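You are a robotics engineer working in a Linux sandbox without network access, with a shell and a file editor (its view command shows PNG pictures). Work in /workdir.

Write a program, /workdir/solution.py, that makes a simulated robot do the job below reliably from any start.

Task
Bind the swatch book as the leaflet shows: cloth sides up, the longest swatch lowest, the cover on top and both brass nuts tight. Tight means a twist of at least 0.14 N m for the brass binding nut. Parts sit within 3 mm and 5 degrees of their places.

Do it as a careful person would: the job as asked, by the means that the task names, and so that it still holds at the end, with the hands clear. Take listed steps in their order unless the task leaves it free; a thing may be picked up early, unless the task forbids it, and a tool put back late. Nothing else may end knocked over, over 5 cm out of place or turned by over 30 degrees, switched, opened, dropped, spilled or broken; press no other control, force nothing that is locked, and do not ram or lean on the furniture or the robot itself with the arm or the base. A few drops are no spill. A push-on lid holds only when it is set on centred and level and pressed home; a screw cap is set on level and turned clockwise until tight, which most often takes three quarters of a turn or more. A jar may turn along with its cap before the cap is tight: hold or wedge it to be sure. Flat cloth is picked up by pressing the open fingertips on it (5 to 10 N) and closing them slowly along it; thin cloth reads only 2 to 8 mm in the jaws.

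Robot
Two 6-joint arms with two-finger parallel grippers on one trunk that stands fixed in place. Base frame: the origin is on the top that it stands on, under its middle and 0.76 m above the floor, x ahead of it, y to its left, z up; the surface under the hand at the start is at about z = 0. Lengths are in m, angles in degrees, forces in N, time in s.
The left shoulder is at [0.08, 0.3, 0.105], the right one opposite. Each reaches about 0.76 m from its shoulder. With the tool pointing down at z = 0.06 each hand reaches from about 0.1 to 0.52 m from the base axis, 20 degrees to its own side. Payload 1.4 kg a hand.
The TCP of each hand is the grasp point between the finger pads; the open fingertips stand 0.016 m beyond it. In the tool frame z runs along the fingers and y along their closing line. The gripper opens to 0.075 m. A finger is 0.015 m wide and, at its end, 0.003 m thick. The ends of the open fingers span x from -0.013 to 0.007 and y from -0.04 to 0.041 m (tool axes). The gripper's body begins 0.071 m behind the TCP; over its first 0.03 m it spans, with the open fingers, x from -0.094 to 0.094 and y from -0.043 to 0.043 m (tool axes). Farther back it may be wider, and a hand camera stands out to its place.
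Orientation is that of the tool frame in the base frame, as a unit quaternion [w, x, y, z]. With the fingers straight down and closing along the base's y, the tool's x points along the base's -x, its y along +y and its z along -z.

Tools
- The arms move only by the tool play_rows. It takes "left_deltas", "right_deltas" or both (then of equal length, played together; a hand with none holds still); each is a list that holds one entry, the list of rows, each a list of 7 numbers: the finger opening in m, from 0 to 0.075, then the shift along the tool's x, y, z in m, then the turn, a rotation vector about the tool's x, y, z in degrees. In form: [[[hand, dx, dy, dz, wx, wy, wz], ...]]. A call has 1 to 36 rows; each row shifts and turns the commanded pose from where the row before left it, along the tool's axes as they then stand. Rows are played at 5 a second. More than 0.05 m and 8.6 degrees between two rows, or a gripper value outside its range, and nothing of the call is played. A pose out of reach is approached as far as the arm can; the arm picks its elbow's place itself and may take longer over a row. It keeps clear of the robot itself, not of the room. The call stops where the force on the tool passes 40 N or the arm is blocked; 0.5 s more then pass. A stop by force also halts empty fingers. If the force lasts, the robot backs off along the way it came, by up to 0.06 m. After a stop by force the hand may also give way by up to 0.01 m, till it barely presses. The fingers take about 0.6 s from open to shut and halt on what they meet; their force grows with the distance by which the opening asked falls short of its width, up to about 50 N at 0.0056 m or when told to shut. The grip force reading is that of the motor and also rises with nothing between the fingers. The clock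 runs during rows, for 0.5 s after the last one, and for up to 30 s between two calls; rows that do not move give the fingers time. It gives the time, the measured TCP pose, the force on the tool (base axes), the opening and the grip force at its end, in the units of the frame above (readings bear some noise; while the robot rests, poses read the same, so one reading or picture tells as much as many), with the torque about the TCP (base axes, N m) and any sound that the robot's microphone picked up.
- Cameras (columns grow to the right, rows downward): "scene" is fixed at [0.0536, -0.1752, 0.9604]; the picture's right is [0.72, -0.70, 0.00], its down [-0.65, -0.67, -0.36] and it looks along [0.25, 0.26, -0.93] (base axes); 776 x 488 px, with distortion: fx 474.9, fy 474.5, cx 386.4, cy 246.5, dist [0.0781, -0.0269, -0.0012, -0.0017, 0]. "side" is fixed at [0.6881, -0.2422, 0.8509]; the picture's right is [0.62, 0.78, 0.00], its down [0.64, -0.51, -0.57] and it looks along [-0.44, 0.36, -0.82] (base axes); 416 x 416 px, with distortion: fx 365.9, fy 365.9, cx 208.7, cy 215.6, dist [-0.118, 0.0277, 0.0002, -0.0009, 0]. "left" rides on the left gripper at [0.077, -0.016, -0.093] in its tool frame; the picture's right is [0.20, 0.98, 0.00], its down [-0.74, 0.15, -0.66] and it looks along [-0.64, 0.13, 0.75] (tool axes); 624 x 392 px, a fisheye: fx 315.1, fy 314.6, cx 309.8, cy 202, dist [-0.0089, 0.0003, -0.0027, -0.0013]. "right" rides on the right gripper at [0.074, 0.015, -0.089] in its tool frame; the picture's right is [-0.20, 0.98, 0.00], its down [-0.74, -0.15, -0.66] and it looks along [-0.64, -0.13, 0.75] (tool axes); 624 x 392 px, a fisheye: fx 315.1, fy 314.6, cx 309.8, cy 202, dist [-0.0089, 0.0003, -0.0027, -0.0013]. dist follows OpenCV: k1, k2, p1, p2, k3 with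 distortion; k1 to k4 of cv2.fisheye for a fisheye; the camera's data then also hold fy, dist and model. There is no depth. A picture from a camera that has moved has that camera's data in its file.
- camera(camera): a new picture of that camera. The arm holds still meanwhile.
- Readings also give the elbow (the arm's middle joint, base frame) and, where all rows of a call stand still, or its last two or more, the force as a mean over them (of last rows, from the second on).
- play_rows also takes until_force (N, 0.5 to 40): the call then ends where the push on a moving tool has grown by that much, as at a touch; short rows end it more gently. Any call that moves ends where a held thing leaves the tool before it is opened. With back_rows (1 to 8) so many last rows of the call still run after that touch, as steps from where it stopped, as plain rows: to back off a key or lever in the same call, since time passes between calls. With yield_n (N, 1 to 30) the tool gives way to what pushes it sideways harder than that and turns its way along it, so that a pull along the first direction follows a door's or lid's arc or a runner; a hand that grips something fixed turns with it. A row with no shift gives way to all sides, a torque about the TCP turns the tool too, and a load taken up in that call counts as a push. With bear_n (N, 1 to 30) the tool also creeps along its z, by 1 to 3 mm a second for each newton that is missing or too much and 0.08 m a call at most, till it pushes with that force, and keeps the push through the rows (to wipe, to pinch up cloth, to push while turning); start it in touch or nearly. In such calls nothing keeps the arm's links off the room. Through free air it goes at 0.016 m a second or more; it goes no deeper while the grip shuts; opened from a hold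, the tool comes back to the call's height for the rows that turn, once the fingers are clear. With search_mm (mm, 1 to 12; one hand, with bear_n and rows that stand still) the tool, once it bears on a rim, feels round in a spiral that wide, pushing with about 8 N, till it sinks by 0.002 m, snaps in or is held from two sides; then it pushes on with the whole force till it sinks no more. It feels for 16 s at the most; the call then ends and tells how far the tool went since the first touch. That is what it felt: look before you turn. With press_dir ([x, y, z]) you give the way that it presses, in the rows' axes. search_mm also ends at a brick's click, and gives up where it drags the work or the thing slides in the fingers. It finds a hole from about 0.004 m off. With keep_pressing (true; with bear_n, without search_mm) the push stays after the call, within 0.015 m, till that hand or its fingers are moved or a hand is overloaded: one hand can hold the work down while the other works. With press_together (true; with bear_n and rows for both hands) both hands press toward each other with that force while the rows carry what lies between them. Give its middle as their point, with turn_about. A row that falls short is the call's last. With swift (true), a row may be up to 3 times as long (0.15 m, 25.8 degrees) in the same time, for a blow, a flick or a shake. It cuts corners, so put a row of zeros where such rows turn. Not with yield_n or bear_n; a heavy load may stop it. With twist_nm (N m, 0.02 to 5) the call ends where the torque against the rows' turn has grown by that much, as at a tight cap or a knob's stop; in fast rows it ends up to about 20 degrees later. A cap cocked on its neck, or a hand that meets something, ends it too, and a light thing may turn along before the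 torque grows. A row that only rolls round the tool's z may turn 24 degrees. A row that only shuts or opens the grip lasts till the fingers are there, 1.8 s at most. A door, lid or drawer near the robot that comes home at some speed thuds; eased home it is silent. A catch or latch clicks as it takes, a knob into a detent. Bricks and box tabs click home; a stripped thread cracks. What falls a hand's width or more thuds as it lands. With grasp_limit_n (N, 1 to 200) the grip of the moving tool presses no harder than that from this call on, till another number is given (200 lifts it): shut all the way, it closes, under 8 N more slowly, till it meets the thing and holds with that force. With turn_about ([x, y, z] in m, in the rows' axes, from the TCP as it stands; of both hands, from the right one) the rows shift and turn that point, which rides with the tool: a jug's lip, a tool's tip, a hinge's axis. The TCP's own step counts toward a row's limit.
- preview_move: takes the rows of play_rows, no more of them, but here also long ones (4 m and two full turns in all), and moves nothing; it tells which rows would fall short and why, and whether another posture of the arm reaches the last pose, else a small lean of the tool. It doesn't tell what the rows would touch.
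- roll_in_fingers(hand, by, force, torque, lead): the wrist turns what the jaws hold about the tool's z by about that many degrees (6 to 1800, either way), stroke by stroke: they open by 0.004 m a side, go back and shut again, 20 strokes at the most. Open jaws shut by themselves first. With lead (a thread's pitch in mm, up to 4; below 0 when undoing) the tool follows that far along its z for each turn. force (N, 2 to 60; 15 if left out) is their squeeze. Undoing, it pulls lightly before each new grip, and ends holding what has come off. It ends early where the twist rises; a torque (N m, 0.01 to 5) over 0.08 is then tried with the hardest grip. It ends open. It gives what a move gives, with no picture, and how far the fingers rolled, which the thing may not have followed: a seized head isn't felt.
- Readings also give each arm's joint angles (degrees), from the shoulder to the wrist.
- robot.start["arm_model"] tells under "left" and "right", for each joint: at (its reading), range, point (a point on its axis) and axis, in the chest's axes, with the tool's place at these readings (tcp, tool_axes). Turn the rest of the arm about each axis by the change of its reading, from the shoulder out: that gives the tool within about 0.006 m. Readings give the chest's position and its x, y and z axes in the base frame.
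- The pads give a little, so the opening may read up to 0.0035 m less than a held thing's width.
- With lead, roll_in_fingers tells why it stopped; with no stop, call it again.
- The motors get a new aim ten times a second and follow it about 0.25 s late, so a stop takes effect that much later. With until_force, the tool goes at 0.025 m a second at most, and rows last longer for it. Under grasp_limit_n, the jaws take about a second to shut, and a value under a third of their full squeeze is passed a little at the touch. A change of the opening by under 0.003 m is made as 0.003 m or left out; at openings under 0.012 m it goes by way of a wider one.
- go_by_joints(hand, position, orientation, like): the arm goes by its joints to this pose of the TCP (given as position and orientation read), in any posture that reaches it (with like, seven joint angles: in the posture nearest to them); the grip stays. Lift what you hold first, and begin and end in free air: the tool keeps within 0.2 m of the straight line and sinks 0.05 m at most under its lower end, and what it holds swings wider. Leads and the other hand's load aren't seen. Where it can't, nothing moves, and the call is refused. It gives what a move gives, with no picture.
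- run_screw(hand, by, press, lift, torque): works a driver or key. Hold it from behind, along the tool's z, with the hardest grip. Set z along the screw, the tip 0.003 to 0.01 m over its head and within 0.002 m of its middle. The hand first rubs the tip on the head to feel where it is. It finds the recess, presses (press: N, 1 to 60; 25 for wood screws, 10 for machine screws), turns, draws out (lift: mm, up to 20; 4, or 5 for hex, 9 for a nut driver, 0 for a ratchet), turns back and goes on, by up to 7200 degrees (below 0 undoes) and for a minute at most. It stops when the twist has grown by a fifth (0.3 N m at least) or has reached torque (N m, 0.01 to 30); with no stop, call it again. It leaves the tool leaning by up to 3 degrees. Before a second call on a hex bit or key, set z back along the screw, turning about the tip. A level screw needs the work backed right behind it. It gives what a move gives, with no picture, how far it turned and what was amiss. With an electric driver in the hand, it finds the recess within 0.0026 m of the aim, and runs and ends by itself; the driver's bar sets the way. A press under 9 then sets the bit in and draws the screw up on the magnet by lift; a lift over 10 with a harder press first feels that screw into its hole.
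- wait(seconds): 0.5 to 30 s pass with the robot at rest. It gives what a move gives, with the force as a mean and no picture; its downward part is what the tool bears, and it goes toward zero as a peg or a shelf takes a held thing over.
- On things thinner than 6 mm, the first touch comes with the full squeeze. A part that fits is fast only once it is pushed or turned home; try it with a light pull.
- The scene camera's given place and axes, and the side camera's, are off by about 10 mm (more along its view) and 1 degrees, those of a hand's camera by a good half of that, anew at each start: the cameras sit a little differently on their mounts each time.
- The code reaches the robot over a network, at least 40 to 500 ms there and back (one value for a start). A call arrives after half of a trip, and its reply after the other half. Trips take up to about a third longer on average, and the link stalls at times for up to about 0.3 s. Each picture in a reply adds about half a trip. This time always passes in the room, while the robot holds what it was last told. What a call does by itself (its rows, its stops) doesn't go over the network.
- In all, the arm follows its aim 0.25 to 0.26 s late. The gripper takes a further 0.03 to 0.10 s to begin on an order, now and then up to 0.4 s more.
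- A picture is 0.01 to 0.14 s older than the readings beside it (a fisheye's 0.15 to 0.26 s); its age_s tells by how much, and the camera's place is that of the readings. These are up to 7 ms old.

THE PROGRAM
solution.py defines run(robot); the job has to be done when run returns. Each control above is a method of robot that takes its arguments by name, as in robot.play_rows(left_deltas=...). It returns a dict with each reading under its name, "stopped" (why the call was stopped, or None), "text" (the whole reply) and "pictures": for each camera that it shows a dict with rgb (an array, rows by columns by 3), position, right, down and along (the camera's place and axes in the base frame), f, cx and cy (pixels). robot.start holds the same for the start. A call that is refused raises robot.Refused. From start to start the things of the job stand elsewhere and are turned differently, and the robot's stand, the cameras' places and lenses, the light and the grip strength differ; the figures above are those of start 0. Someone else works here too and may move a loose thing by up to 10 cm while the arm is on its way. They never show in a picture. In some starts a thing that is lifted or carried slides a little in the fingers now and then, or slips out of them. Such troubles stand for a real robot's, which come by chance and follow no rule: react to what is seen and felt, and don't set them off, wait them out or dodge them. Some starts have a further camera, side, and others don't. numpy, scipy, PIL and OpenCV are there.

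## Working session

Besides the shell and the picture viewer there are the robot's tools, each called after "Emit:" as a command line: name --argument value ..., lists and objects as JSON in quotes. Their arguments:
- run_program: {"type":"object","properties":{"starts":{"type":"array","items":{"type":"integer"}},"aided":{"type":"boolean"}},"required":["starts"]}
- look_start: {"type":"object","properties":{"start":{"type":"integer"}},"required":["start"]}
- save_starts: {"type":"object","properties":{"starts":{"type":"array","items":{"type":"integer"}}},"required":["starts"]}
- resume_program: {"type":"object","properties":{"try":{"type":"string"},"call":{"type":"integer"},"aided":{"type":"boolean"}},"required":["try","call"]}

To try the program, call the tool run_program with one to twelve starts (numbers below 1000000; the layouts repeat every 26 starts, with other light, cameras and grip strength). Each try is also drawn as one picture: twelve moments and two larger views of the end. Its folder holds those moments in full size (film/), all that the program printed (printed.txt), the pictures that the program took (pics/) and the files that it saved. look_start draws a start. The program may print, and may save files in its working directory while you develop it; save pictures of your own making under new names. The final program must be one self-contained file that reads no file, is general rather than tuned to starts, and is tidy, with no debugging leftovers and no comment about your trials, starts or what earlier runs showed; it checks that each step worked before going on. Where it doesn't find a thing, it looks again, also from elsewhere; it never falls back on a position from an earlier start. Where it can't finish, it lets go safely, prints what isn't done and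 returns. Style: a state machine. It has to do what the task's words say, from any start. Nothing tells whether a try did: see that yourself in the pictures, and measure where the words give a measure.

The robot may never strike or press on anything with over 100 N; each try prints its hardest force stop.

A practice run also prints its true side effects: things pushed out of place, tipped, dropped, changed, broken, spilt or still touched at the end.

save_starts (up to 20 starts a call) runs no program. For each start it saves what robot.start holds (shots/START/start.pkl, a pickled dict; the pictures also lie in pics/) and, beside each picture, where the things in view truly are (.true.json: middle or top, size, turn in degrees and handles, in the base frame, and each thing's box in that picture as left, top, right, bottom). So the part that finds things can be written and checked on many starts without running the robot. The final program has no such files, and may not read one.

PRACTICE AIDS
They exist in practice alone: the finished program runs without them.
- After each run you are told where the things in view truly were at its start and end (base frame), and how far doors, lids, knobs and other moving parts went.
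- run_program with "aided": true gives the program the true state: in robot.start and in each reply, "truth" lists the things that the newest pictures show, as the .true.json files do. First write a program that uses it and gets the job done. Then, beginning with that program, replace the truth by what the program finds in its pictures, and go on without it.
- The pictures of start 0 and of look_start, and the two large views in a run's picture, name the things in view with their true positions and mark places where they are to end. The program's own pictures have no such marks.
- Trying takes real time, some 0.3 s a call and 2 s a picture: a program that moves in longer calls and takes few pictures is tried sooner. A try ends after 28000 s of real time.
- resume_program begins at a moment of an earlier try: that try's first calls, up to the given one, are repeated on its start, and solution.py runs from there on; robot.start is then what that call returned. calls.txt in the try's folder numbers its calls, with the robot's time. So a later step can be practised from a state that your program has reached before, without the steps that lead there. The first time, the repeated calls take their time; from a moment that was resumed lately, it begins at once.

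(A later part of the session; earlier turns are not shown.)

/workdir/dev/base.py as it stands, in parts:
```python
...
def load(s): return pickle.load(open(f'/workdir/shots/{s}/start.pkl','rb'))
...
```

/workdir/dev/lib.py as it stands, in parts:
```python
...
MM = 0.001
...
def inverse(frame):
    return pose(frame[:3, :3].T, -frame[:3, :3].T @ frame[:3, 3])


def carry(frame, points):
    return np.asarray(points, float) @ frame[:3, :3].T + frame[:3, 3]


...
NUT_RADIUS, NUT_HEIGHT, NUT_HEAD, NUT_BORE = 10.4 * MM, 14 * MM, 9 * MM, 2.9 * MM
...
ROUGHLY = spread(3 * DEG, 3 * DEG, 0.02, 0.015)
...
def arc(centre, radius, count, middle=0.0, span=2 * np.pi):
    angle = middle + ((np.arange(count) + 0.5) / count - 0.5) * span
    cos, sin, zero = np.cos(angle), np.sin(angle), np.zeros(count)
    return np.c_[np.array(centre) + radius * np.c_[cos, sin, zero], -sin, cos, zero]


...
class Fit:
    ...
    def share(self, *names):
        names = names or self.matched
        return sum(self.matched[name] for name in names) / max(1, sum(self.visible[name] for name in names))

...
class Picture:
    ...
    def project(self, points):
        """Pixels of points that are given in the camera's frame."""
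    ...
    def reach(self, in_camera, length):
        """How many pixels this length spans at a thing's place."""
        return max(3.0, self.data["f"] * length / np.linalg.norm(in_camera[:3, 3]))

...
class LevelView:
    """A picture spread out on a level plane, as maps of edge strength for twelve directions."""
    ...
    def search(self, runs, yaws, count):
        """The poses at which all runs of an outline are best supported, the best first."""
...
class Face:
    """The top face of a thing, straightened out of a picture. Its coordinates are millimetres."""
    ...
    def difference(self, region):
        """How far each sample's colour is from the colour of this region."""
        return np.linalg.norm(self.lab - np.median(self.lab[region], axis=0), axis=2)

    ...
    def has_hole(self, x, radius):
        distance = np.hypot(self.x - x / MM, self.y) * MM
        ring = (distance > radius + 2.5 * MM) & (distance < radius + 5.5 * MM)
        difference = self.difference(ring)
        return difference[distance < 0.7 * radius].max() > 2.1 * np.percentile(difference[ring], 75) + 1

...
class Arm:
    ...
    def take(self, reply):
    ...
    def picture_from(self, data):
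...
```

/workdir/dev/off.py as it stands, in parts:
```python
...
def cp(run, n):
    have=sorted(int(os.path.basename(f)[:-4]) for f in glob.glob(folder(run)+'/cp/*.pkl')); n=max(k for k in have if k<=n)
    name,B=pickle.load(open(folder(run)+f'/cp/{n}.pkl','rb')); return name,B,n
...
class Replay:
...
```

View /workdir/v/a.png

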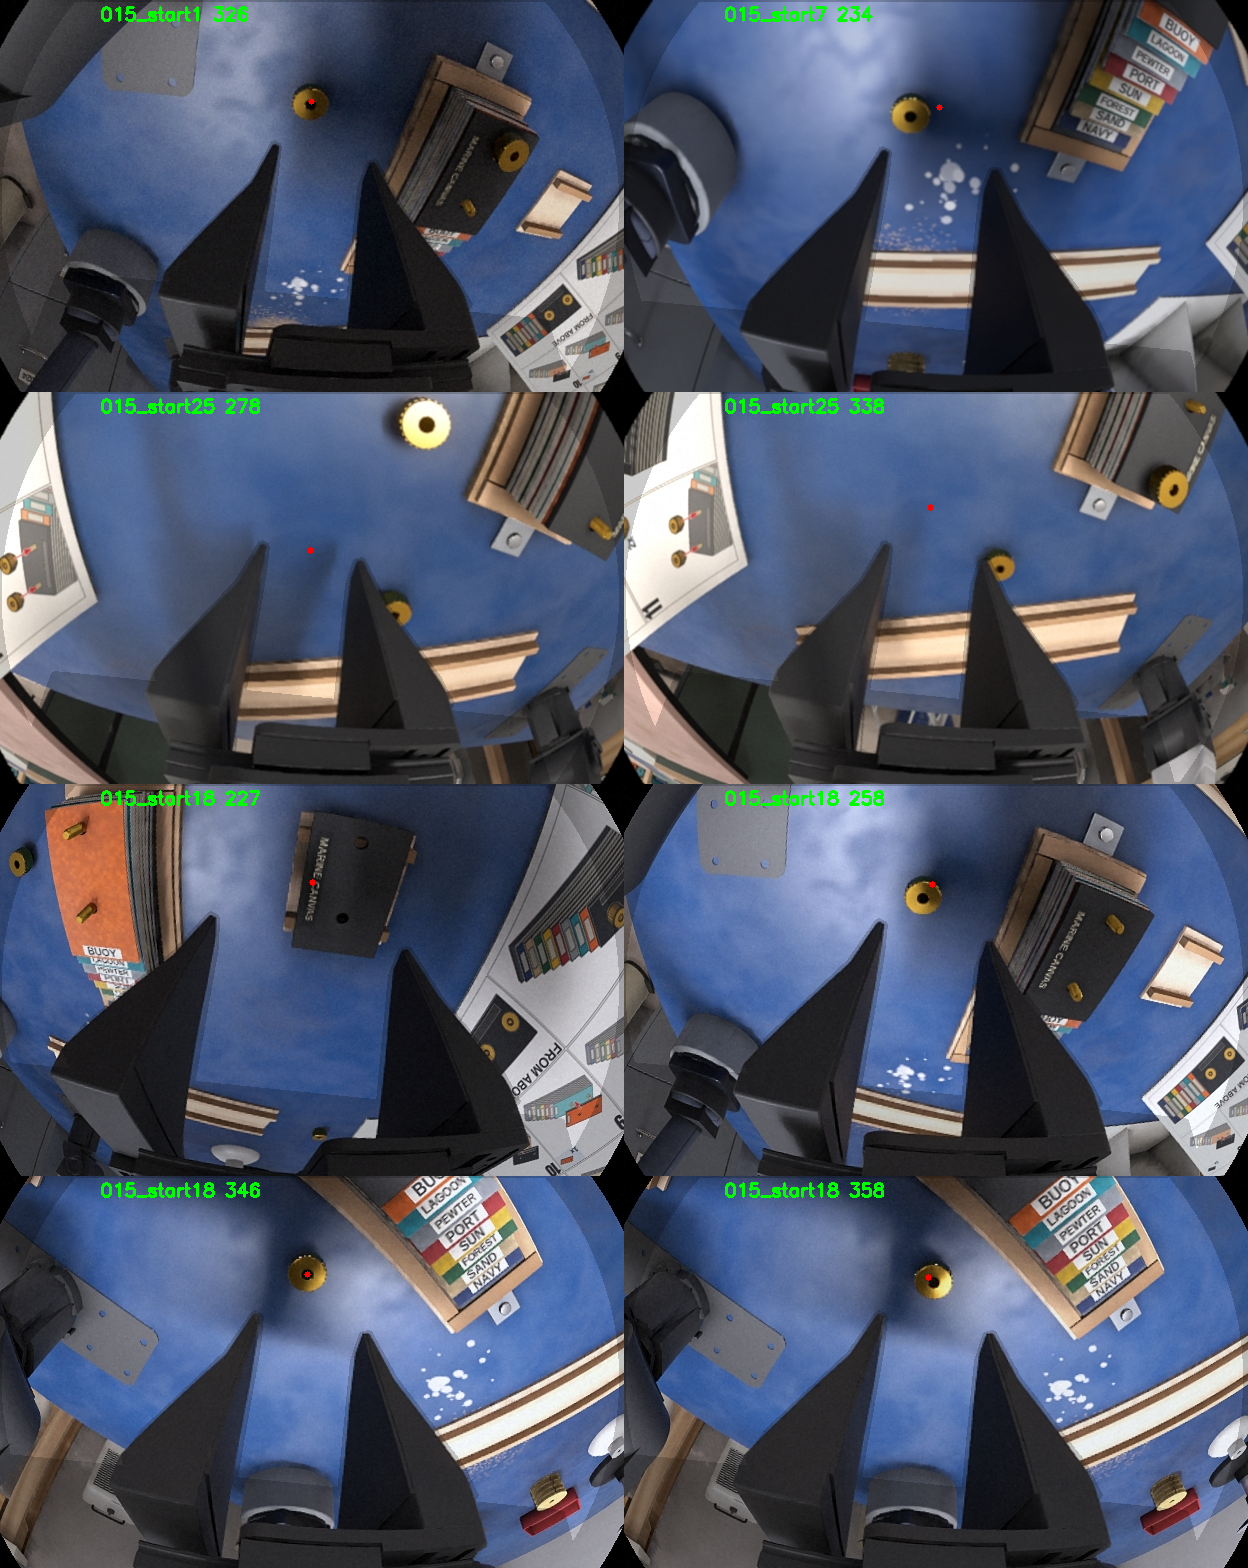

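```bash
cd /workdir && cat > dev/bank.py <<'E'
"""collect the pictures in which the program searched for loose parts -> /tmp/bank_RUN.pkl"""
exec(open('/workdir/dev/off.py').read())
import re
for run in sys.argv[1:]:
    R=Replay(run); out=[]; states=[(int(m[1]),m[2],int(m[3])) for m in re.finditer(r'#(\d+) (\w+) \[(\d+)\]',open(R.dir+'/log.txt').read())]
    cache={}
    for i,(n,what,args,r) in enumerate(R.R):
        if what!='camera': continue
        k,state,done=[s for s in states if s[0]<n][-1]
        if k not in cache: cache={k:cp(run,k)[1]}
        B=cache[k]; c=args['camera']
        if c not in B.arms: continue
        a=B.arms[c]; a.take([x for x in R.R[:i] if x[1] not in('camera','preview_move')][-1][3] if i else R.start)
        out.append(dict(run=run,n=n,state=state,done=done,file=R.files[n],data=r['pictures'][c],truth=r.get('truth',[]),side=c,arm=pickle.dumps(a),cp=k))
    pickle.dump(out,open(f'/workdir/dev/bank/{run}.pkl','wb')); print(run,len(out))
E
mkdir -p dev/bank; cat >> dev/off.py <<'E'
def bank(*patterns, states=None):
    for f in sorted(f for p in patterns for f in glob.glob(f'/workdir/dev/bank/{p}.pkl')):
        for e in pickle.load(open(f,'rb')):
            if states is None or e['state'] in states: yield e
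def opened(e):
    a=pickle.loads(e['arm']); return a,a.picture_from({**e['data'],'rgb':cv2.imread(e['file'])[...,::-1].copy()})
E
ls runs | grep 015 | xargs -P2 -n6 python3 dev/bank.py
cat > dev/t17.py <<'E'
exec(open('/workdir/dev/off.py').read())
rows=[]
for e in bank(*sys.argv[2:],states=('survey','approach','recover','locate_jig','set_down')):
    if e['state'] in('approach','recover','set_down') and e['done']<8: continue
    a,p=opened(e); nuts=[x for x in e['truth'] if 'binding nut' in x['name']]
    rim, bore = arc((0, 0, 0), NUT_RADIUS, 24), arc((0, 0, 0), NUT_BORE, 8)
    for frame in LevelView(p, .012).search([*np.split(rim, 3), bore], [0], 8):
        guess = inverse(p.eye) @ frame
        fit = p.fit(nut_outline, guess, ROUGHLY, p.reach(guess, 2 * MM)); T=p.eye@fit.in_camera
        face = Face(p, fit.in_camera, (-17, 18), (-17, 18))
        d=[(np.linalg.norm(p.project(carry(inverse(p.eye),np.array(x['centre'])+(0,0,.007)))-p.project(fit.in_camera[:3,3]))/p.reach(guess,MM*10)*10,x['centre'][2]) for x in nuts]
        rows.append(dict(run=e['run'],n=e['n'],fit=fit,face=face,T=T,near=min(d,default=(99,0))))
pickle.dump([{**r,'face':r['face'].__dict__} for r in rows],open(sys.argv[1],'wb'))
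E
time (python3 dev/t17.py /tmp/n1.pkl '015_start?' & python3 dev/t17.py /tmp/n2.pkl '015_start??'; wait)
```

```text
015_start24 14
015_start25 126
015_start4 28
015_start5 37
015_start7 116
015_start9 33
015_start0 154
015_start1 131
015_start12 45
015_start18 141
015_start2 106
015_start21 137
real	0m22.161s
user	0m34.166s
sys	0m3.136s
```

```bash
cd /workdir && cat > dev/t18.py <<'E'
exec(open('/workdir/dev/off.py').read())
rows=sum((pickle.load(open(f,'rb')) for f in ('/tmp/n1.pkl','/tmp/n2.pkl')),[])
out=[];tiles=[]
for r in rows:
    face=Face.__new__(Face); face.__dict__=r['face']; fit=r['fit']
    radius=np.hypot(face.x,face.y); top,around=(radius>4.5)&(radius<9),(radius>13)&(radius<16)
    diff=face.difference(top)
    old=(fit.share('rim')>.8, bool(face.has_hole(0,NUT_BORE)), np.percentile(diff[around],40)>max(15,3*np.percentile(diff[top],60)))
    L,a,b=np.moveaxis(face.lab,-1,0)
    dark=np.percentile(L[top],15)-L[radius<2].min()
    true=r['near'][0]<14
    dist=np.linalg.norm(fit.in_camera[:3,3])
    out.append((true,all(old),r['run'][9:],r['n'],dist,fit.share('rim'),fit.share('bore'),fit.share('wall'),np.median(b[top]),np.percentile(b[top],15),np.median(b[around]),np.percentile(b[around],70),np.median(L[top]),dark,old,r['T'][2,3],r['near']))
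print(len(out),sum(o[0] for o in out),sum(o[0] and o[1] for o in out),sum(o[1] and not o[0] for o in out))
def pr(o): print(o[0],o[1],o[2],o[3],'d%.2f rim%.2f bore%.2f wall%.2f b%.0f/%.0f ar%.0f/%.0f L%.0f dark%.0f'%o[4:14],''.join('ny'[int(x)] for x in o[14]),'z%.0f'%(o[15]*1e3),'%.0f %.3f'%o[16])
for o in out:
    if o[0] and not o[1] and o[16][1]<.02 and o[5]>.5: pr(o)
print('false with rim>.7, b>5')
for o in out:
    if not o[0] and o[5]>.7 and o[8]>5 and o[8]-o[10]>10: pr(o)
g=np.array([o[4:14] for o in out if o[0] and o[1]]); print(np.percentile(g,[0,5,50],axis=0))
E
python3 dev/t18.py
```

```text
1706 205 134 41
True False 0 15 d0.54 rim0.98 bore0.70 wall0.95 b31/22 ar-19/-13 L46 dark11 yny z3 10 0.007
True False 1 263 d0.19 rim0.92 bore0.75 wall0.82 b38/22 ar-14/-13 L43 dark16 ynn z14 4 0.007
True False 1 327 d0.19 rim1.00 bore0.90 wall0.95 b25/19 ar-12/-11 L22 dark14 yny z14 4 0.007
True False 1 330 d0.20 rim0.98 bore0.75 wall0.82 b39/22 ar-14/-12 L42 dark17 yyn z15 4 0.007
True False 1 340 d0.19 rim0.96 bore0.90 wall0.86 b32/20 ar-14/-12 L34 dark14 ynn z15 4 0.007
True False 1 343 d0.20 rim1.00 bore1.00 wall0.86 b42/24 ar-14/-13 L48 dark19 yyn z13 4 0.007
True False 1 353 d0.19 rim0.92 bore0.95 wall0.91 b24/21 ar-14/-12 L21 dark17 yny z14 4 0.007
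True False 1 356 d0.20 rim0.98 bore0.85 wall0.82 b39/25 ar-14/-12 L44 dark20 yyn z13 4 0.007
True False 1 366 d0.19 rim0.96 bore0.95 wall0.91 b26/23 ar-14/-13 L24 dark17 yny z14 4 0.007
True False 1 369 d0.20 rim0.98 bore1.00 wall0.82 b38/23 ar-15/-13 L42 dark18 ynn z15 4 0.007
True False 1 379 d0.19 rim0.92 bore0.75 wall0.86 b34/21 ar-14/-13 L35 dark17 ynn z15 4 0.007
True False 1 382 d0.20 rim0.92 bore1.00 wall0.82 b43/25 ar-14/-12 L51 dark22 yyn z15 4 0.007
True False 1 392 d0.19 rim0.96 bore0.90 wall0.86 b28/19 ar-13/-12 L27 dark15 ynn z14 4 0.007
True False 2 5 d0.39 rim1.00 bore1.00 wall1.00 b28/19 ar-27/-18 L39 dark11 yny z9 8 0.007
True False 2 7 d0.39 rim1.00 bore0.90 wall0.91 b30/20 ar-27/-19 L42 dark11 yny z16 8 0.007
True False 2 7 d0.38 rim0.73 bore0.10 wall0.27 b-2/-17 ar-29/-20 L19 dark1 nnn z16 12 0.007
True False 2 15 d0.53 rim0.98 bore0.55 wall0.91 b26/17 ar-21/-13 L39 dark5 yny z2 11 0.007
True False 2 17 d0.62 rim1.00 bore0.00 wall0.73 b25/15 ar-20/-13 L46 dark-0 yny z5 11 0.007
True False 2 19 d0.55 rim1.00 bore0.55 wall0.64 b28/19 ar-19/-10 L43 dark6 yny z2 9 0.007
True False 4 15 d0.54 rim1.00 bore0.50 wall0.73 b27/17 ar-21/-14 L42 dark5 yny z-1 10 0.007
True False 4 17 d0.62 rim0.77 bore0.05 wall0.45 b19/10 ar-20/-14 L38 dark2 nny z3 12 0.007
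True False 4 111 d0.46 rim0.96 bore0.95 wall0.73 b30/21 ar-20/-14 L38 dark11 yny z8 11 0.007
True False 4 113 d0.55 rim1.00 bore0.45 wall0.73 b27/17 ar-21/-14 L44 dark2 yny z-1 10 0.007
True False 4 115 d0.65 rim0.92 bore0.00 wall0.73 b18/9 ar-19/-13 L39 dark-1 yny z2 13 0.007
True False 7 5 d0.28 rim0.71 bore0.25 wall0.14 b-3/-11 ar-23/-18 L11 dark-0 nny z-3 14 0.007
True False 7 7 d0.29 rim0.67 bore0.35 wall0.18 b-7/-14 ar-27/-21 L21 dark-0 nnn z8 6 0.007
True False 7 7 d0.23 rim1.00 bore0.75 wall0.93 b44/-1 ar-5/-3 L68 dark8 yny z12 11 0.007
True False 7 211 d0.34 rim0.58 bore0.30 wall0.14 b-8/-14 ar-28/-23 L12 dark2 nnn z5 7 0.007
True False 18 11 d0.55 rim1.00 bore1.00 wall1.00 b24/15 ar-23/-15 L36 dark9 yny z11 12 0.007
True False 18 13 d0.63 rim1.00 bore0.55 wall0.95 b22/13 ar-19/-12 L40 dark7 yny z7 10 0.007
True False 18 15 d0.39 rim0.71 bore0.65 wall0.14 b3/-12 ar-24/-4 L46 dark11 nnn z16 14 0.007
True False 18 19 d0.63 rim1.00 bore0.85 wall0.95 b22/12 ar-23/-14 L44 dark11 yny z11 9 0.007
True False 18 259 d0.18 rim0.92 bore0.70 wall0.95 b43/25 ar-18/-15 L51 dark21 yyn z15 5 0.007
True False 18 347 d0.17 rim0.94 bore0.90 wall0.82 b26/22 ar-15/-14 L24 dark16 yny z16 5 0.007
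True False 18 350 d0.18 rim0.92 bore0.80 wall0.59 b39/25 ar-15/-15 L45 dark20 ynn z16 5 0.007
True False 18 359 d0.18 rim0.98 bore0.60 wall0.77 b36/24 ar-15/-14 L39 dark18 ynn z16 5 0.007
True False 18 362 d0.18 rim0.98 bore1.00 wall0.86 b39/29 ar-15/-15 L64 dark25 ynn z17 6 0.007
True False 21 7 d0.27 rim0.75 bore0.30 wall0.09 b-4/-11 ar-24/-16 L23 dark0 nnn z3 3 0.007
True False 24 7 d0.41 rim0.71 bore0.15 wall0.09 b8/0 ar-25/-19 L17 dark0 nny z6 8 0.007
True False 25 19 d0.57 rim1.00 bore0.65 wall0.77 b33/23 ar-17/-10 L48 dark8 yny z7 7 0.007
True False 25 277 d0.18 rim1.00 bore0.93 wall0.44 b10/0 ar-7/0 L95 dark-23 ynn z15 6 0.007
false with rim>.7, b>5
False False 0 9 d0.51 rim0.88 bore0.00 wall0.18 b24/12 ar3/8 L47 dark-7 ynn z6 198 0.007
False False 0 423 d0.32 rim0.71 bore0.45 wall0.32 b13/7 ar-9/15 L52 dark10 nnn z11 99 0.054
False False 1 3 d0.43 rim0.75 bore0.55 wall0.45 b16/7 ar4/6 L51 dark1 nnn z9 318 0.007
False False 1 9 d0.57 rim0.75 bore0.60 wall0.23 b32/28 ar5/11 L54 dark1 nny z-1 399 0.007
False False 1 9 d0.54 rim0.79 bore0.10 wall0.27 b23/13 ar3/7 L46 dark-8 nnn z6 409 0.007
False False 1 11 d0.55 rim0.75 bore0.30 wall0.41 b32/23 ar4/9 L52 dark-1 nny z9 362 0.007
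False False 1 13 d0.52 rim0.71 bore0.45 wall0.36 b13/10 ar-1/13 L52 dark-14 nnn z12 318 0.007
False False 1 17 d0.54 rim0.83 bore0.55 wall0.27 b7/4 ar-6/3 L36 dark-15 ynn z1 46 0.007
False False 1 217 d0.32 rim0.73 bore0.40 wall0.64 b13/-1 ar-2/2 L54 dark-19 nnn z-3 134 0.007
False False 1 319 d0.52 rim0.73 bore0.30 wall0.36 b34/24 ar4/9 L54 dark0 nny z11 416 0.054
False False 1 319 d0.51 rim0.75 bore0.10 wall0.27 b24/14 ar3/8 L49 dark-9 nnn z9 447 0.054
False False 1 334 d0.55 rim0.75 bore0.65 wall0.27 b33/26 ar4/10 L52 dark4 nny z7 412 0.054
False False 1 334 d0.56 rim0.77 bore0.20 wall0.36 b21/13 ar3/8 L44 dark-13 nnn z9 451 0.054
False False 1 345 d0.56 rim0.73 bore0.60 wall0.27 b33/29 ar4/12 L55 dark4 nny z-1 458 0.054
False False 1 345 d0.53 rim0.79 bore0.00 wall0.27 b25/13 ar3/7 L47 dark-7 nnn z8 457 0.054
False False 1 347 d0.56 rim0.71 bore0.10 wall0.27 b20/13 ar2/7 L45 dark-10 nnn z6 434 0.054
False False 1 353 d0.33 rim0.79 bore0.35 wall0.59 b13/7 ar-11/15 L55 dark6 nnn z10 71 0.054
False False 1 358 d0.54 rim0.75 bore0.60 wall0.18 b36/31 ar5/11 L60 dark2 nny z-3 444 0.054
False False 1 358 d0.51 rim0.71 bore0.70 wall0.36 b37/30 ar5/11 L59 dark5 nny z10 411 0.054
False False 1 358 d0.51 rim0.81 bore0.10 wall0.23 b25/14 ar3/8 L51 dark-10 ynn z4 447 0.054
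False False 1 371 d0.47 rim0.71 bore0.40 wall0.50 b14/-6 ar-25/13 L56 dark-33 nnn z8 401 0.054
False False 1 373 d0.55 rim0.73 bore0.30 wall0.45 b34/23 ar5/10 L56 dark-2 nny z9 419 0.054
False False 1 373 d0.50 rim0.81 bore0.30 wall0.50 b15/5 ar-18/15 L64 dark-17 ynn z8 398 0.054
False False 1 379 d0.33 rim0.71 bore0.50 wall0.27 b14/6 ar-12/16 L55 dark4 nnn z10 72 0.054
False False 1 384 d0.56 rim0.79 bore0.60 wall0.23 b33/28 ar5/11 L54 dark2 nny z-1 461 0.054
False False 1 384 d0.53 rim0.77 bore0.05 wall0.27 b24/13 ar3/8 L46 dark-9 nnn z10 457 0.054
False False 1 388 d0.41 rim0.79 bore0.25 wall0.36 b13/-13 ar-1/4 L65 dark0 nnn z-2 81 0.054
False True 2 11 d0.43 rim1.00 bore0.95 wall0.91 b33/25 ar-28/-18 L44 dark21 yyy z0 17 0.007
False False 2 13 d0.48 rim0.81 bore0.45 wall0.32 b14/9 ar-2/15 L56 dark-16 ynn z11 305 0.007
False False 2 19 d0.56 rim0.88 bore0.30 wall0.05 b9/1 ar-7/5 L50 dark-13 ynn z8 29 0.007
False False 2 19 d0.66 rim0.71 bore0.25 wall0.36 b30/20 ar6/14 L54 dark0 nny z10 143 0.007
False False 2 204 d0.18 rim0.98 bore1.00 wall0.45 b25/4 ar-14/-13 L94 dark72 yyn z14 28 0.007
False True 2 204 d0.31 rim1.00 bore0.95 wall0.73 b43/36 ar-29/-21 L58 dark31 yyy z10 36 0.007
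False True 2 226 d0.19 rim1.00 bore0.95 wall0.82 b39/36 ar-23/-21 L43 dark37 yyy z13 22 0.007
False True 2 279 d0.19 rim1.00 bore1.00 wall0.36 b58/54 ar-23/-22 L73 dark65 yyy z15 31 0.007
False False 2 279 d0.30 rim0.73 bore0.30 wall0.45 b21/11 ar6/9 L72 dark-12 nnn z23 113 0.054
False False 2 279 d0.38 rim0.77 bore0.00 wall0.36 b17/10 ar3/5 L61 dark-8 nnn z10 77 0.054
False False 2 279 d0.41 rim0.83 bore0.05 wall0.32 b13/6 ar0/3 L60 dark-7 ynn z6 109 0.054
False False 4 3 d0.38 rim0.71 bore0.30 wall0.18 b10/5 ar-2/7 L35 dark-5 nnn z8 169 0.007
False False 4 11 d0.53 rim0.81 bore0.00 wall0.23 b25/13 ar6/8 L50 dark-9 ynn z7 80 0.007
False False 4 11 d0.55 rim0.79 bore0.60 wall0.18 b34/30 ar6/14 L54 dark3 nny z8 117 0.007
False False 4 13 d0.54 rim0.79 bore0.30 wall0.18 b23/16 ar5/10 L52 dark-15 nnn z12 75 0.007
False False 4 13 d0.50 rim0.77 bore0.30 wall0.14 b13/8 ar-1/11 L51 dark-9 nnn z9 161 0.007
False False 4 17 d0.50 rim0.88 bore0.30 wall0.18 b10/2 ar-8/6 L43 dark-11 ynn z4 44 0.007
False False 4 109 d0.50 rim0.77 bore0.05 wall0.23 b24/13 ar4/8 L48 dark-9 nnn z8 78 0.007
False False 4 109 d0.52 rim0.77 bore0.60 wall0.14 b34/30 ar6/14 L52 dark4 nny z5 119 0.007
False False 4 109 d0.37 rim0.73 bore0.45 wall0.12 b9/6 ar-6/1 L30 dark-8 nnn z-4 81 0.007
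False False 4 111 d0.53 rim0.79 bore0.30 wall0.27 b20/13 ar4/8 L43 dark-14 nnn z11 74 0.007
False False 4 111 d0.53 rim0.73 bore0.40 wall0.23 b30/23 ar5/10 L46 dark1 nny z10 148 0.007
False False 4 113 d0.60 rim0.73 bore0.30 wall0.27 b20/14 ar6/10 L54 dark-16 nnn z12 67 0.007
False False 4 115 d0.53 rim0.83 bore0.40 wall0.05 b11/2 ar-6/7 L48 dark-8 ynn z5 40 0.007
False True 5 3 d0.24 rim1.00 bore1.00 wall0.95 b34/32 ar-11/-10 L39 dark36 yyy z8 19 0.007
False True 5 5 d0.25 rim1.00 bore1.00 wall0.91 b40/37 ar-11/-9 L48 dark45 yyy z7 17 0.007
False False 5 9 d0.53 rim0.73 bore0.25 wall0.36 b32/21 ar2/7 L55 dark-1 nny z9 208 0.007
False False 5 9 d0.53 rim0.75 bore0.10 wall0.27 b21/12 ar1/6 L48 dark-9 nnn z10 262 0.007
False True 5 11 d0.32 rim1.00 bore1.00 wall1.00 b7/1 ar-16/-11 L99 dark75 yyy z18 19 0.007
False True 5 11 d0.38 rim1.00 bore1.00 wall0.92 b34/31 ar-23/-8 L42 dark37 yyy z8 18 0.007
False True 5 13 d0.42 rim1.00 bore1.00 wall0.95 b36/30 ar-29/-19 L47 dark35 yyy z6 19 0.007
False True 5 15 d0.49 rim1.00 bore1.00 wall1.00 b34/25 ar-24/-16 L48 dark26 yyy z5 19 0.007
False False 5 15 d0.51 rim0.79 bore0.55 wall0.18 b5/1 ar-8/-1 L37 dark-22 nnn z6 48 0.007
False True 5 19 d0.42 rim1.00 bore1.00 wall0.95 b33/27 ar-27/-18 L42 dark30 yyy z10 16 0.007
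False False 5 116 d0.55 rim0.79 bore0.00 wall0.55 b24/12 ar7/10 L44 dark-4 nnn z15 309 0.007
False False 5 116 d0.51 rim0.73 bore0.10 wall0.32 b20/12 ar0/5 L46 dark-10 nnn z8 252 0.007
False True 5 118 d0.38 rim1.00 bore1.00 wall0.91 b32/28 ar-20/-17 L38 dark31 yyy z9 16 0.007
False False 5 118 d0.60 rim0.77 bore0.05 wall0.36 b22/8 ar7/12 L42 dark-2 nnn z11 281 0.007
False False 5 118 d0.56 rim0.77 bore0.15 wall0.23 b19/11 ar1/5 L43 dark-12 nnn z5 227 0.007
False True 5 120 d0.40 rim1.00 bore1.00 wall0.91 b10/6 ar-20/-13 L96 dark73 yyy z13 15 0.007
False True 5 120 d0.43 rim1.00 bore1.00 wall1.00 b35/29 ar-25/-18 L45 dark32 yyy z6 15 0.007
False True 5 122 d0.49 rim1.00 bore1.00 wall0.95 b51/43 ar-23/-15 L83 dark51 yyy z10 15 0.007
False True 5 122 d0.51 rim1.00 bore1.00 wall1.00 b32/24 ar-21/-15 L46 dark27 yyy z6 15 0.007
False False 5 122 d0.64 rim0.98 bore0.50 wall0.77 b16/10 ar3/7 L55 dark-24 ynn z11 151 0.007
False False 7 9 d0.49 rim0.94 bore0.05 wall0.36 b17/7 ar0/5 L38 dark-5 ynn z3 472 0.007
False False 7 11 d0.50 rim0.79 bore0.00 wall0.18 b16/8 ar-1/4 L37 dark-9 nnn z5 440 0.007
False False 7 13 d0.48 rim0.75 bore0.40 wall0.18 b7/4 ar-3/7 L41 dark-16 nnn z12 140 0.007
False True 7 15 d0.42 rim1.00 bore1.00 wall0.95 b39/34 ar-22/-16 L78 dark40 yyy z9 15 0.007
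False False 7 17 d0.44 rim0.76 bore0.40 wall0.27 b12/9 ar-6/7 L68 dark-20 nnn z13 155 0.007
False False 7 19 d0.56 rim0.71 bore0.15 wall0.23 b16/9 ar-0/4 L41 dark-10 nnn z7 410 0.007
False True 7 21 d0.33 rim1.00 bore1.00 wall0.36 b39/34 ar-17/-15 L70 dark56 yyy z17 15 0.007
False False 7 21 d0.45 rim0.73 bore0.50 wall0.41 b28/21 ar-1/1 L43 dark6 nyy z18 513 0.007
False True 7 21 d0.46 rim0.81 bore0.65 wall0.23 b29/24 ar-1/2 L44 dark7 yyy z7 510 0.007
False False 7 26 d0.53 rim0.85 bore0.50 wall0.14 b13/10 ar1/9 L54 dark-19 ynn z8 237 0.007
False False 7 235 d0.17 rim0.88 bore1.00 wall0.86 b36/22 ar-18/-16 L41 dark18 ynn z17 26 0.007
False False 7 238 d0.18 rim0.92 bore1.00 wall0.73 b40/24 ar-18/-15 L48 dark21 yyn z17 26 0.007
False True 7 243 d0.17 rim1.00 bore1.00 wall0.82 b39/35 ar-24/-21 L46 dark36 yyy z14 20 0.007
False True 7 243 d0.24 rim1.00 bore0.60 wall0.82 b33/30 ar-30/-22 L39 dark33 yyy z14 24 0.007
False False 7 243 d0.35 rim0.71 bore0.30 wall0.91 b8/-1 ar-11/10 L59 dark-32 nnn z7 123 0.007
False True 7 307 d0.17 rim0.98 bore1.00 wall0.77 b27/18 ar-17/-16 L27 dark14 yyy z19 24 0.007
False False 9 9 d0.54 rim0.73 bore0.30 wall0.41 b40/31 ar9/15 L62 dark-1 nny z9 283 0.007
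False False 9 9 d0.57 rim0.75 bore0.60 wall0.14 b41/35 ar10/17 L64 dark1 nny z-0 315 0.007
False False 9 9 d0.44 rim0.77 bore0.35 wall0.18 b19/15 ar7/20 L58 dark-15 nnn z4 263 0.007
False False 9 9 d0.47 rim0.77 bore0.40 wall0.23 b19/14 ar-4/19 L57 dark-15 nnn z11 341 0.007
False False 9 13 d0.56 rim0.75 bore0.55 wall0.36 b19/15 ar5/16 L58 dark-11 nnn z16 280 0.007
False True 9 15 d0.47 rim1.00 bore1.00 wall0.95 b42/34 ar-18/-9 L55 dark29 yyy z3 18 0.007
False True 9 15 d0.48 rim1.00 bore1.00 wall0.91 b40/30 ar-20/-12 L53 dark27 yyy z1 15 0.007
False True 9 17 d0.54 rim1.00 bore1.00 wall0.86 b33/24 ar-16/-8 L44 dark13 yyy z2 18 0.007
False False 9 17 d0.56 rim1.00 bore0.80 wall1.00 b32/23 ar-13/-8 L43 dark8 yny z1 16 0.007
False True 9 19 d0.50 rim1.00 bore0.95 wall0.86 b42/35 ar-11/-4 L66 dark13 yyy z6 15 0.007
False False 9 26 d0.63 rim0.73 bore0.40 wall0.32 b17/14 ar7/11 L61 dark9 nnn z13 223 0.007
False True 12 3 d0.24 rim0.98 bore1.00 wall0.86 b48/45 ar-12/-8 L55 dark50 yyy z13 26 0.007
False True 12 5 d0.25 rim1.00 bore1.00 wall0.91 b47/43 ar-8/-5 L54 dark48 yyy z11 21 0.007
False True 12 7 d0.27 rim1.00 bore0.90 wall0.91 b55/49 ar-24/-18 L71 dark58 yyy z15 18 0.007
False False 12 9 d0.58 rim0.71 bore0.55 wall0.55 b36/30 ar7/13 L59 dark-3 nny z-1 323 0.007
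False False 12 9 d0.54 rim0.73 bore0.30 wall0.59 b36/26 ar6/11 L59 dark-3 nny z12 281 0.007
False False 12 9 d0.55 rim0.77 bore0.10 wall0.32 b25/16 ar5/9 L52 dark-14 nnn z10 354 0.007
False False 12 9 d0.51 rim0.71 bore0.40 wall0.41 b16/11 ar2/15 L49 dark-8 nnn z13 286 0.007
False True 12 11 d0.38 rim1.00 bore1.00 wall0.91 b24/17 ar-17/-12 L91 dark61 yyy z14 23 0.007
False True 12 11 d0.38 rim1.00 bore0.85 wall1.00 b39/31 ar-17/0 L45 dark33 yyy z7 20 0.007
False True 12 13 d0.40 rim1.00 bore0.90 wall0.91 b38/31 ar-24/-15 L45 dark28 yyy z7 21 0.007
False False 12 13 d0.66 rim0.75 bore0.30 wall0.27 b23/14 ar7/11 L50 dark-18 nnn z8 277 0.007
False True 12 15 d0.47 rim0.94 bore1.00 wall0.91 b35/26 ar-21/-12 L43 dark16 yyy z6 23 0.007
False False 18 7 d0.48 rim1.00 bore0.90 wall0.59 b23/12 ar-26/-18 L51 dark12 yny z6 16 0.007
False False 18 9 d0.39 rim0.73 bore0.60 wall0.23 b13/9 ar3/11 L67 dark10 nnn z15 92 0.007
False False 18 11 d0.53 rim0.75 bore0.05 wall0.23 b21/10 ar-1/5 L49 dark-8 nnn z9 223 0.007
False False 18 13 d0.54 rim0.72 bore0.45 wall0.31 b12/7 ar-4/11 L46 dark-11 nnn z16 192 0.007
False False 18 13 d0.53 rim0.85 bore0.50 wall0.27 b9/4 ar-9/9 L52 dark-23 ynn z8 102 0.007
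False False 18 19 d0.39 rim0.73 bore0.50 wall0.36 b10/4 ar-12/-2 L51 dark-7 nnn z5 219 0.007
False False 18 19 d0.41 rim0.71 bore0.55 wall0.59 b10/1 ar-18/-1 L63 dark6 nnn z0 200 0.007
False False 18 21 d0.49 rim0.75 bore0.45 wall0.45 b33/24 ar-1/2 L56 dark8 nyy z15 338 0.007
False True 18 26 d0.56 rim1.00 bore0.95 wall1.00 b37/28 ar-16/-8 L58 dark19 yyy z21 42 0.007
False False 18 26 d0.52 rim0.71 bore0.25 wall0.59 b16/10 ar0/15 L58 dark-9 nnn z10 128 0.007
False False 18 233 d0.44 rim0.83 bore0.40 wall0.27 b7/-5 ar-13/11 L59 dark-26 ynn z7 239 0.007
False True 18 322 d0.20 rim0.98 bore1.00 wall0.91 b5/3 ar-13/-11 L79 dark58 yyy z14 16 0.007
False True 18 325 d0.19 rim0.96 bore0.95 wall0.95 b31/29 ar-18/-16 L31 dark27 yyy z14 21 0.007
False True 18 340 d0.19 rim0.94 bore1.00 wall0.82 b42/39 ar-20/-17 L48 dark42 yyy z19 20 0.007
False False 18 352 d0.50 rim0.85 bore0.20 wall0.32 b19/9 ar0/5 L41 dark-3 ynn z6 423 0.054
False False 18 354 d0.51 rim0.75 bore0.80 wall0.32 b31/22 ar0/6 L52 dark2 nny z7 394 0.054
False False 18 354 d0.51 rim0.73 bore0.15 wall0.27 b19/11 ar-1/4 L44 dark-11 nnn z10 412 0.054
False False 21 9 d0.55 rim0.75 bore0.00 wall0.27 b26/14 ar4/8 L51 dark-9 nnn z11 416 0.007
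False False 21 9 d0.45 rim0.71 bore0.25 wall0.36 b14/11 ar-4/14 L48 dark-9 nnn z17 244 0.007
False False 21 9 d0.47 rim0.75 bore0.40 wall0.27 b14/10 ar-3/14 L49 dark-12 nnn z11 282 0.007
False False 21 11 d0.49 rim0.71 bore0.25 wall0.27 b12/9 ar-0/12 L50 dark-7 nnn z11 209 0.007
False False 21 13 d0.58 rim0.71 bore0.55 wall0.41 b13/10 ar1/12 L48 dark-10 nnn z16 265 0.007
False False 21 15 d0.44 rim0.73 bore0.50 wall0.32 b19/14 ar0/14 L75 dark-20 nnn z9 36 0.007
False False 21 15 d0.72 rim0.73 bore0.45 wall0.55 b21/12 ar6/11 L42 dark-17 nnn z10 288 0.007
False False 21 19 d0.47 rim0.75 bore0.30 wall0.27 b11/6 ar-1/1 L46 dark1 nnn z5 154 0.007
False False 21 19 d0.45 rim0.75 bore0.65 wall0.45 b12/6 ar2/7 L52 dark-8 nnn z-1 106 0.007
False False 24 13 d0.47 rim0.77 bore0.25 wall0.18 b12/5 ar-10/11 L53 dark-20 nnn z11 197 0.007
False False 24 13 d0.52 rim0.71 bore0.05 wall0.32 b22/11 ar-1/4 L49 dark-8 nnn z8 166 0.007
False False 24 15 d0.53 rim0.77 bore0.55 wall0.32 b32/22 ar-1/5 L57 dark4 nny z5 242 0.007
False False 24 17 d0.62 rim0.73 bore0.25 wall0.55 b12/-1 ar-1/2 L49 dark3 nnn z12 157 0.007
False False 24 19 d0.66 rim0.75 bore0.45 wall0.73 b15/5 ar2/5 L56 dark-20 nnn z12 268 0.007
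False False 25 11 d0.47 rim0.75 bore0.25 wall0.41 b18/14 ar4/17 L57 dark-13 nnn z11 392 0.007
False False 25 11 d0.59 rim0.75 bore0.05 wall0.00 b25/17 ar7/11 L52 dark-11 nnn z6 334 0.007
False False 25 11 d0.56 rim0.75 bore0.70 wall0.36 b37/29 ar8/14 L58 dark4 nny z9 289 0.007
False False 25 13 d0.59 rim0.71 bore0.55 wall0.14 b35/24 ar7/16 L57 dark4 nny z8 259 0.007
False False 25 13 d0.56 rim0.75 bore0.40 wall0.23 b16/10 ar2/17 L53 dark-11 nnn z11 370 0.007
False False 25 21 d0.46 rim0.79 bore0.60 wall0.09 b10/6 ar-3/5 L37 dark-23 nnn z13 63 0.007
False False 25 21 d0.48 rim0.73 bore0.45 wall0.41 b15/12 ar4/9 L56 dark-18 nnn z7 74 0.007
False False 25 252 d0.29 rim0.73 bore0.10 wall0.36 b23/13 ar3/6 L35 dark-2 nnn z9 326 0.007
[[  0.17   0.9    0.5    0.25   0.24  -2.25 -31.77 -27.95  25.05  13.11]
 [  0.18   0.94   0.6    0.41   1.32  -0.06 -29.24 -22.88  37.76  15.35]
 [  0.31   1.     1.     0.87  39.06  33.21 -20.33 -14.85  53.2   38.17]]
```

```bash
cd /workdir && cat > dev/t18.py <<'E'
exec(open('/workdir/dev/off.py').read())
rows=sum((pickle.load(open(f,'rb')) for f in ('/tmp/n1.pkl','/tmp/n2.pkl')),[])
out=[]
for r in rows:
    face=Face.__new__(Face); face.__dict__=r['face']; fit=r['fit']
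    radius=np.hypot(face.x,face.y); top,around=(radius>4.5)&(radius<9),(radius>13)&(radius<16)
    diff=face.difference(top); L=face.lab[...,0]
    old=fit.share('rim')>.8 and bool(face.has_hole(0,NUT_BORE)) and np.percentile(diff[around],40)>max(15,3*np.percentile(diff[top],60))
    dark=np.percentile(L[top],25)-L[radius<2].min(); con=np.percentile(diff[around],30)
    new=fit.share('rim')>.84 and fit.share('bore')>.45 and dark>4 and con>22
    out.append((r['near'][0]<45,old,new,r['run'][9:],r['n'],np.linalg.norm(fit.in_camera[:3,3]),fit.share('rim'),fit.share('bore'),fit.share('wall'),dark,con,*r['T'][:3,3],*r['near']))
from collections import Counter
print(Counter(tuple(map(bool,o[:3])) for o in out))
for o in out:
    if (o[2] and not o[0]) or (o[1] and not o[2]) or (o[0] and not o[2] and o[6]>.8 and o[5]<.45 and o[-1]<.02): print(*o[:5],'d%.2f rim%.2f bore%.2f wall%.2f dark%.0f con%.0f (%.2f %.2f %.3f) %.0f %.3f'%o[5:])
print(np.percentile([o[6:11] for o in out if o[0] and o[2] and o[5]<.3],[0,5,50],axis=0))
E
python3 dev/t18.py
```

```text
Counter({(False, False, False): 1413, (True, True, True): 174, (True, False, False): 84, (True, False, True): 34, (False, True, False): 1})
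False True False 7 21 d0.46 rim0.81 bore0.65 wall0.23 dark9 con38 (0.57 0.12 0.007) 510 0.007
True False False 25 277 d0.18 rim1.00 bore0.93 wall0.44 dark-21 con52 (0.36 0.08 0.015) 6 0.007
[[ 0.88  0.55  0.25 11.11 33.46]
 [ 0.92  0.6   0.55 16.39 39.2 ]
 [ 1.    1.    0.86 40.31 60.22]]
```

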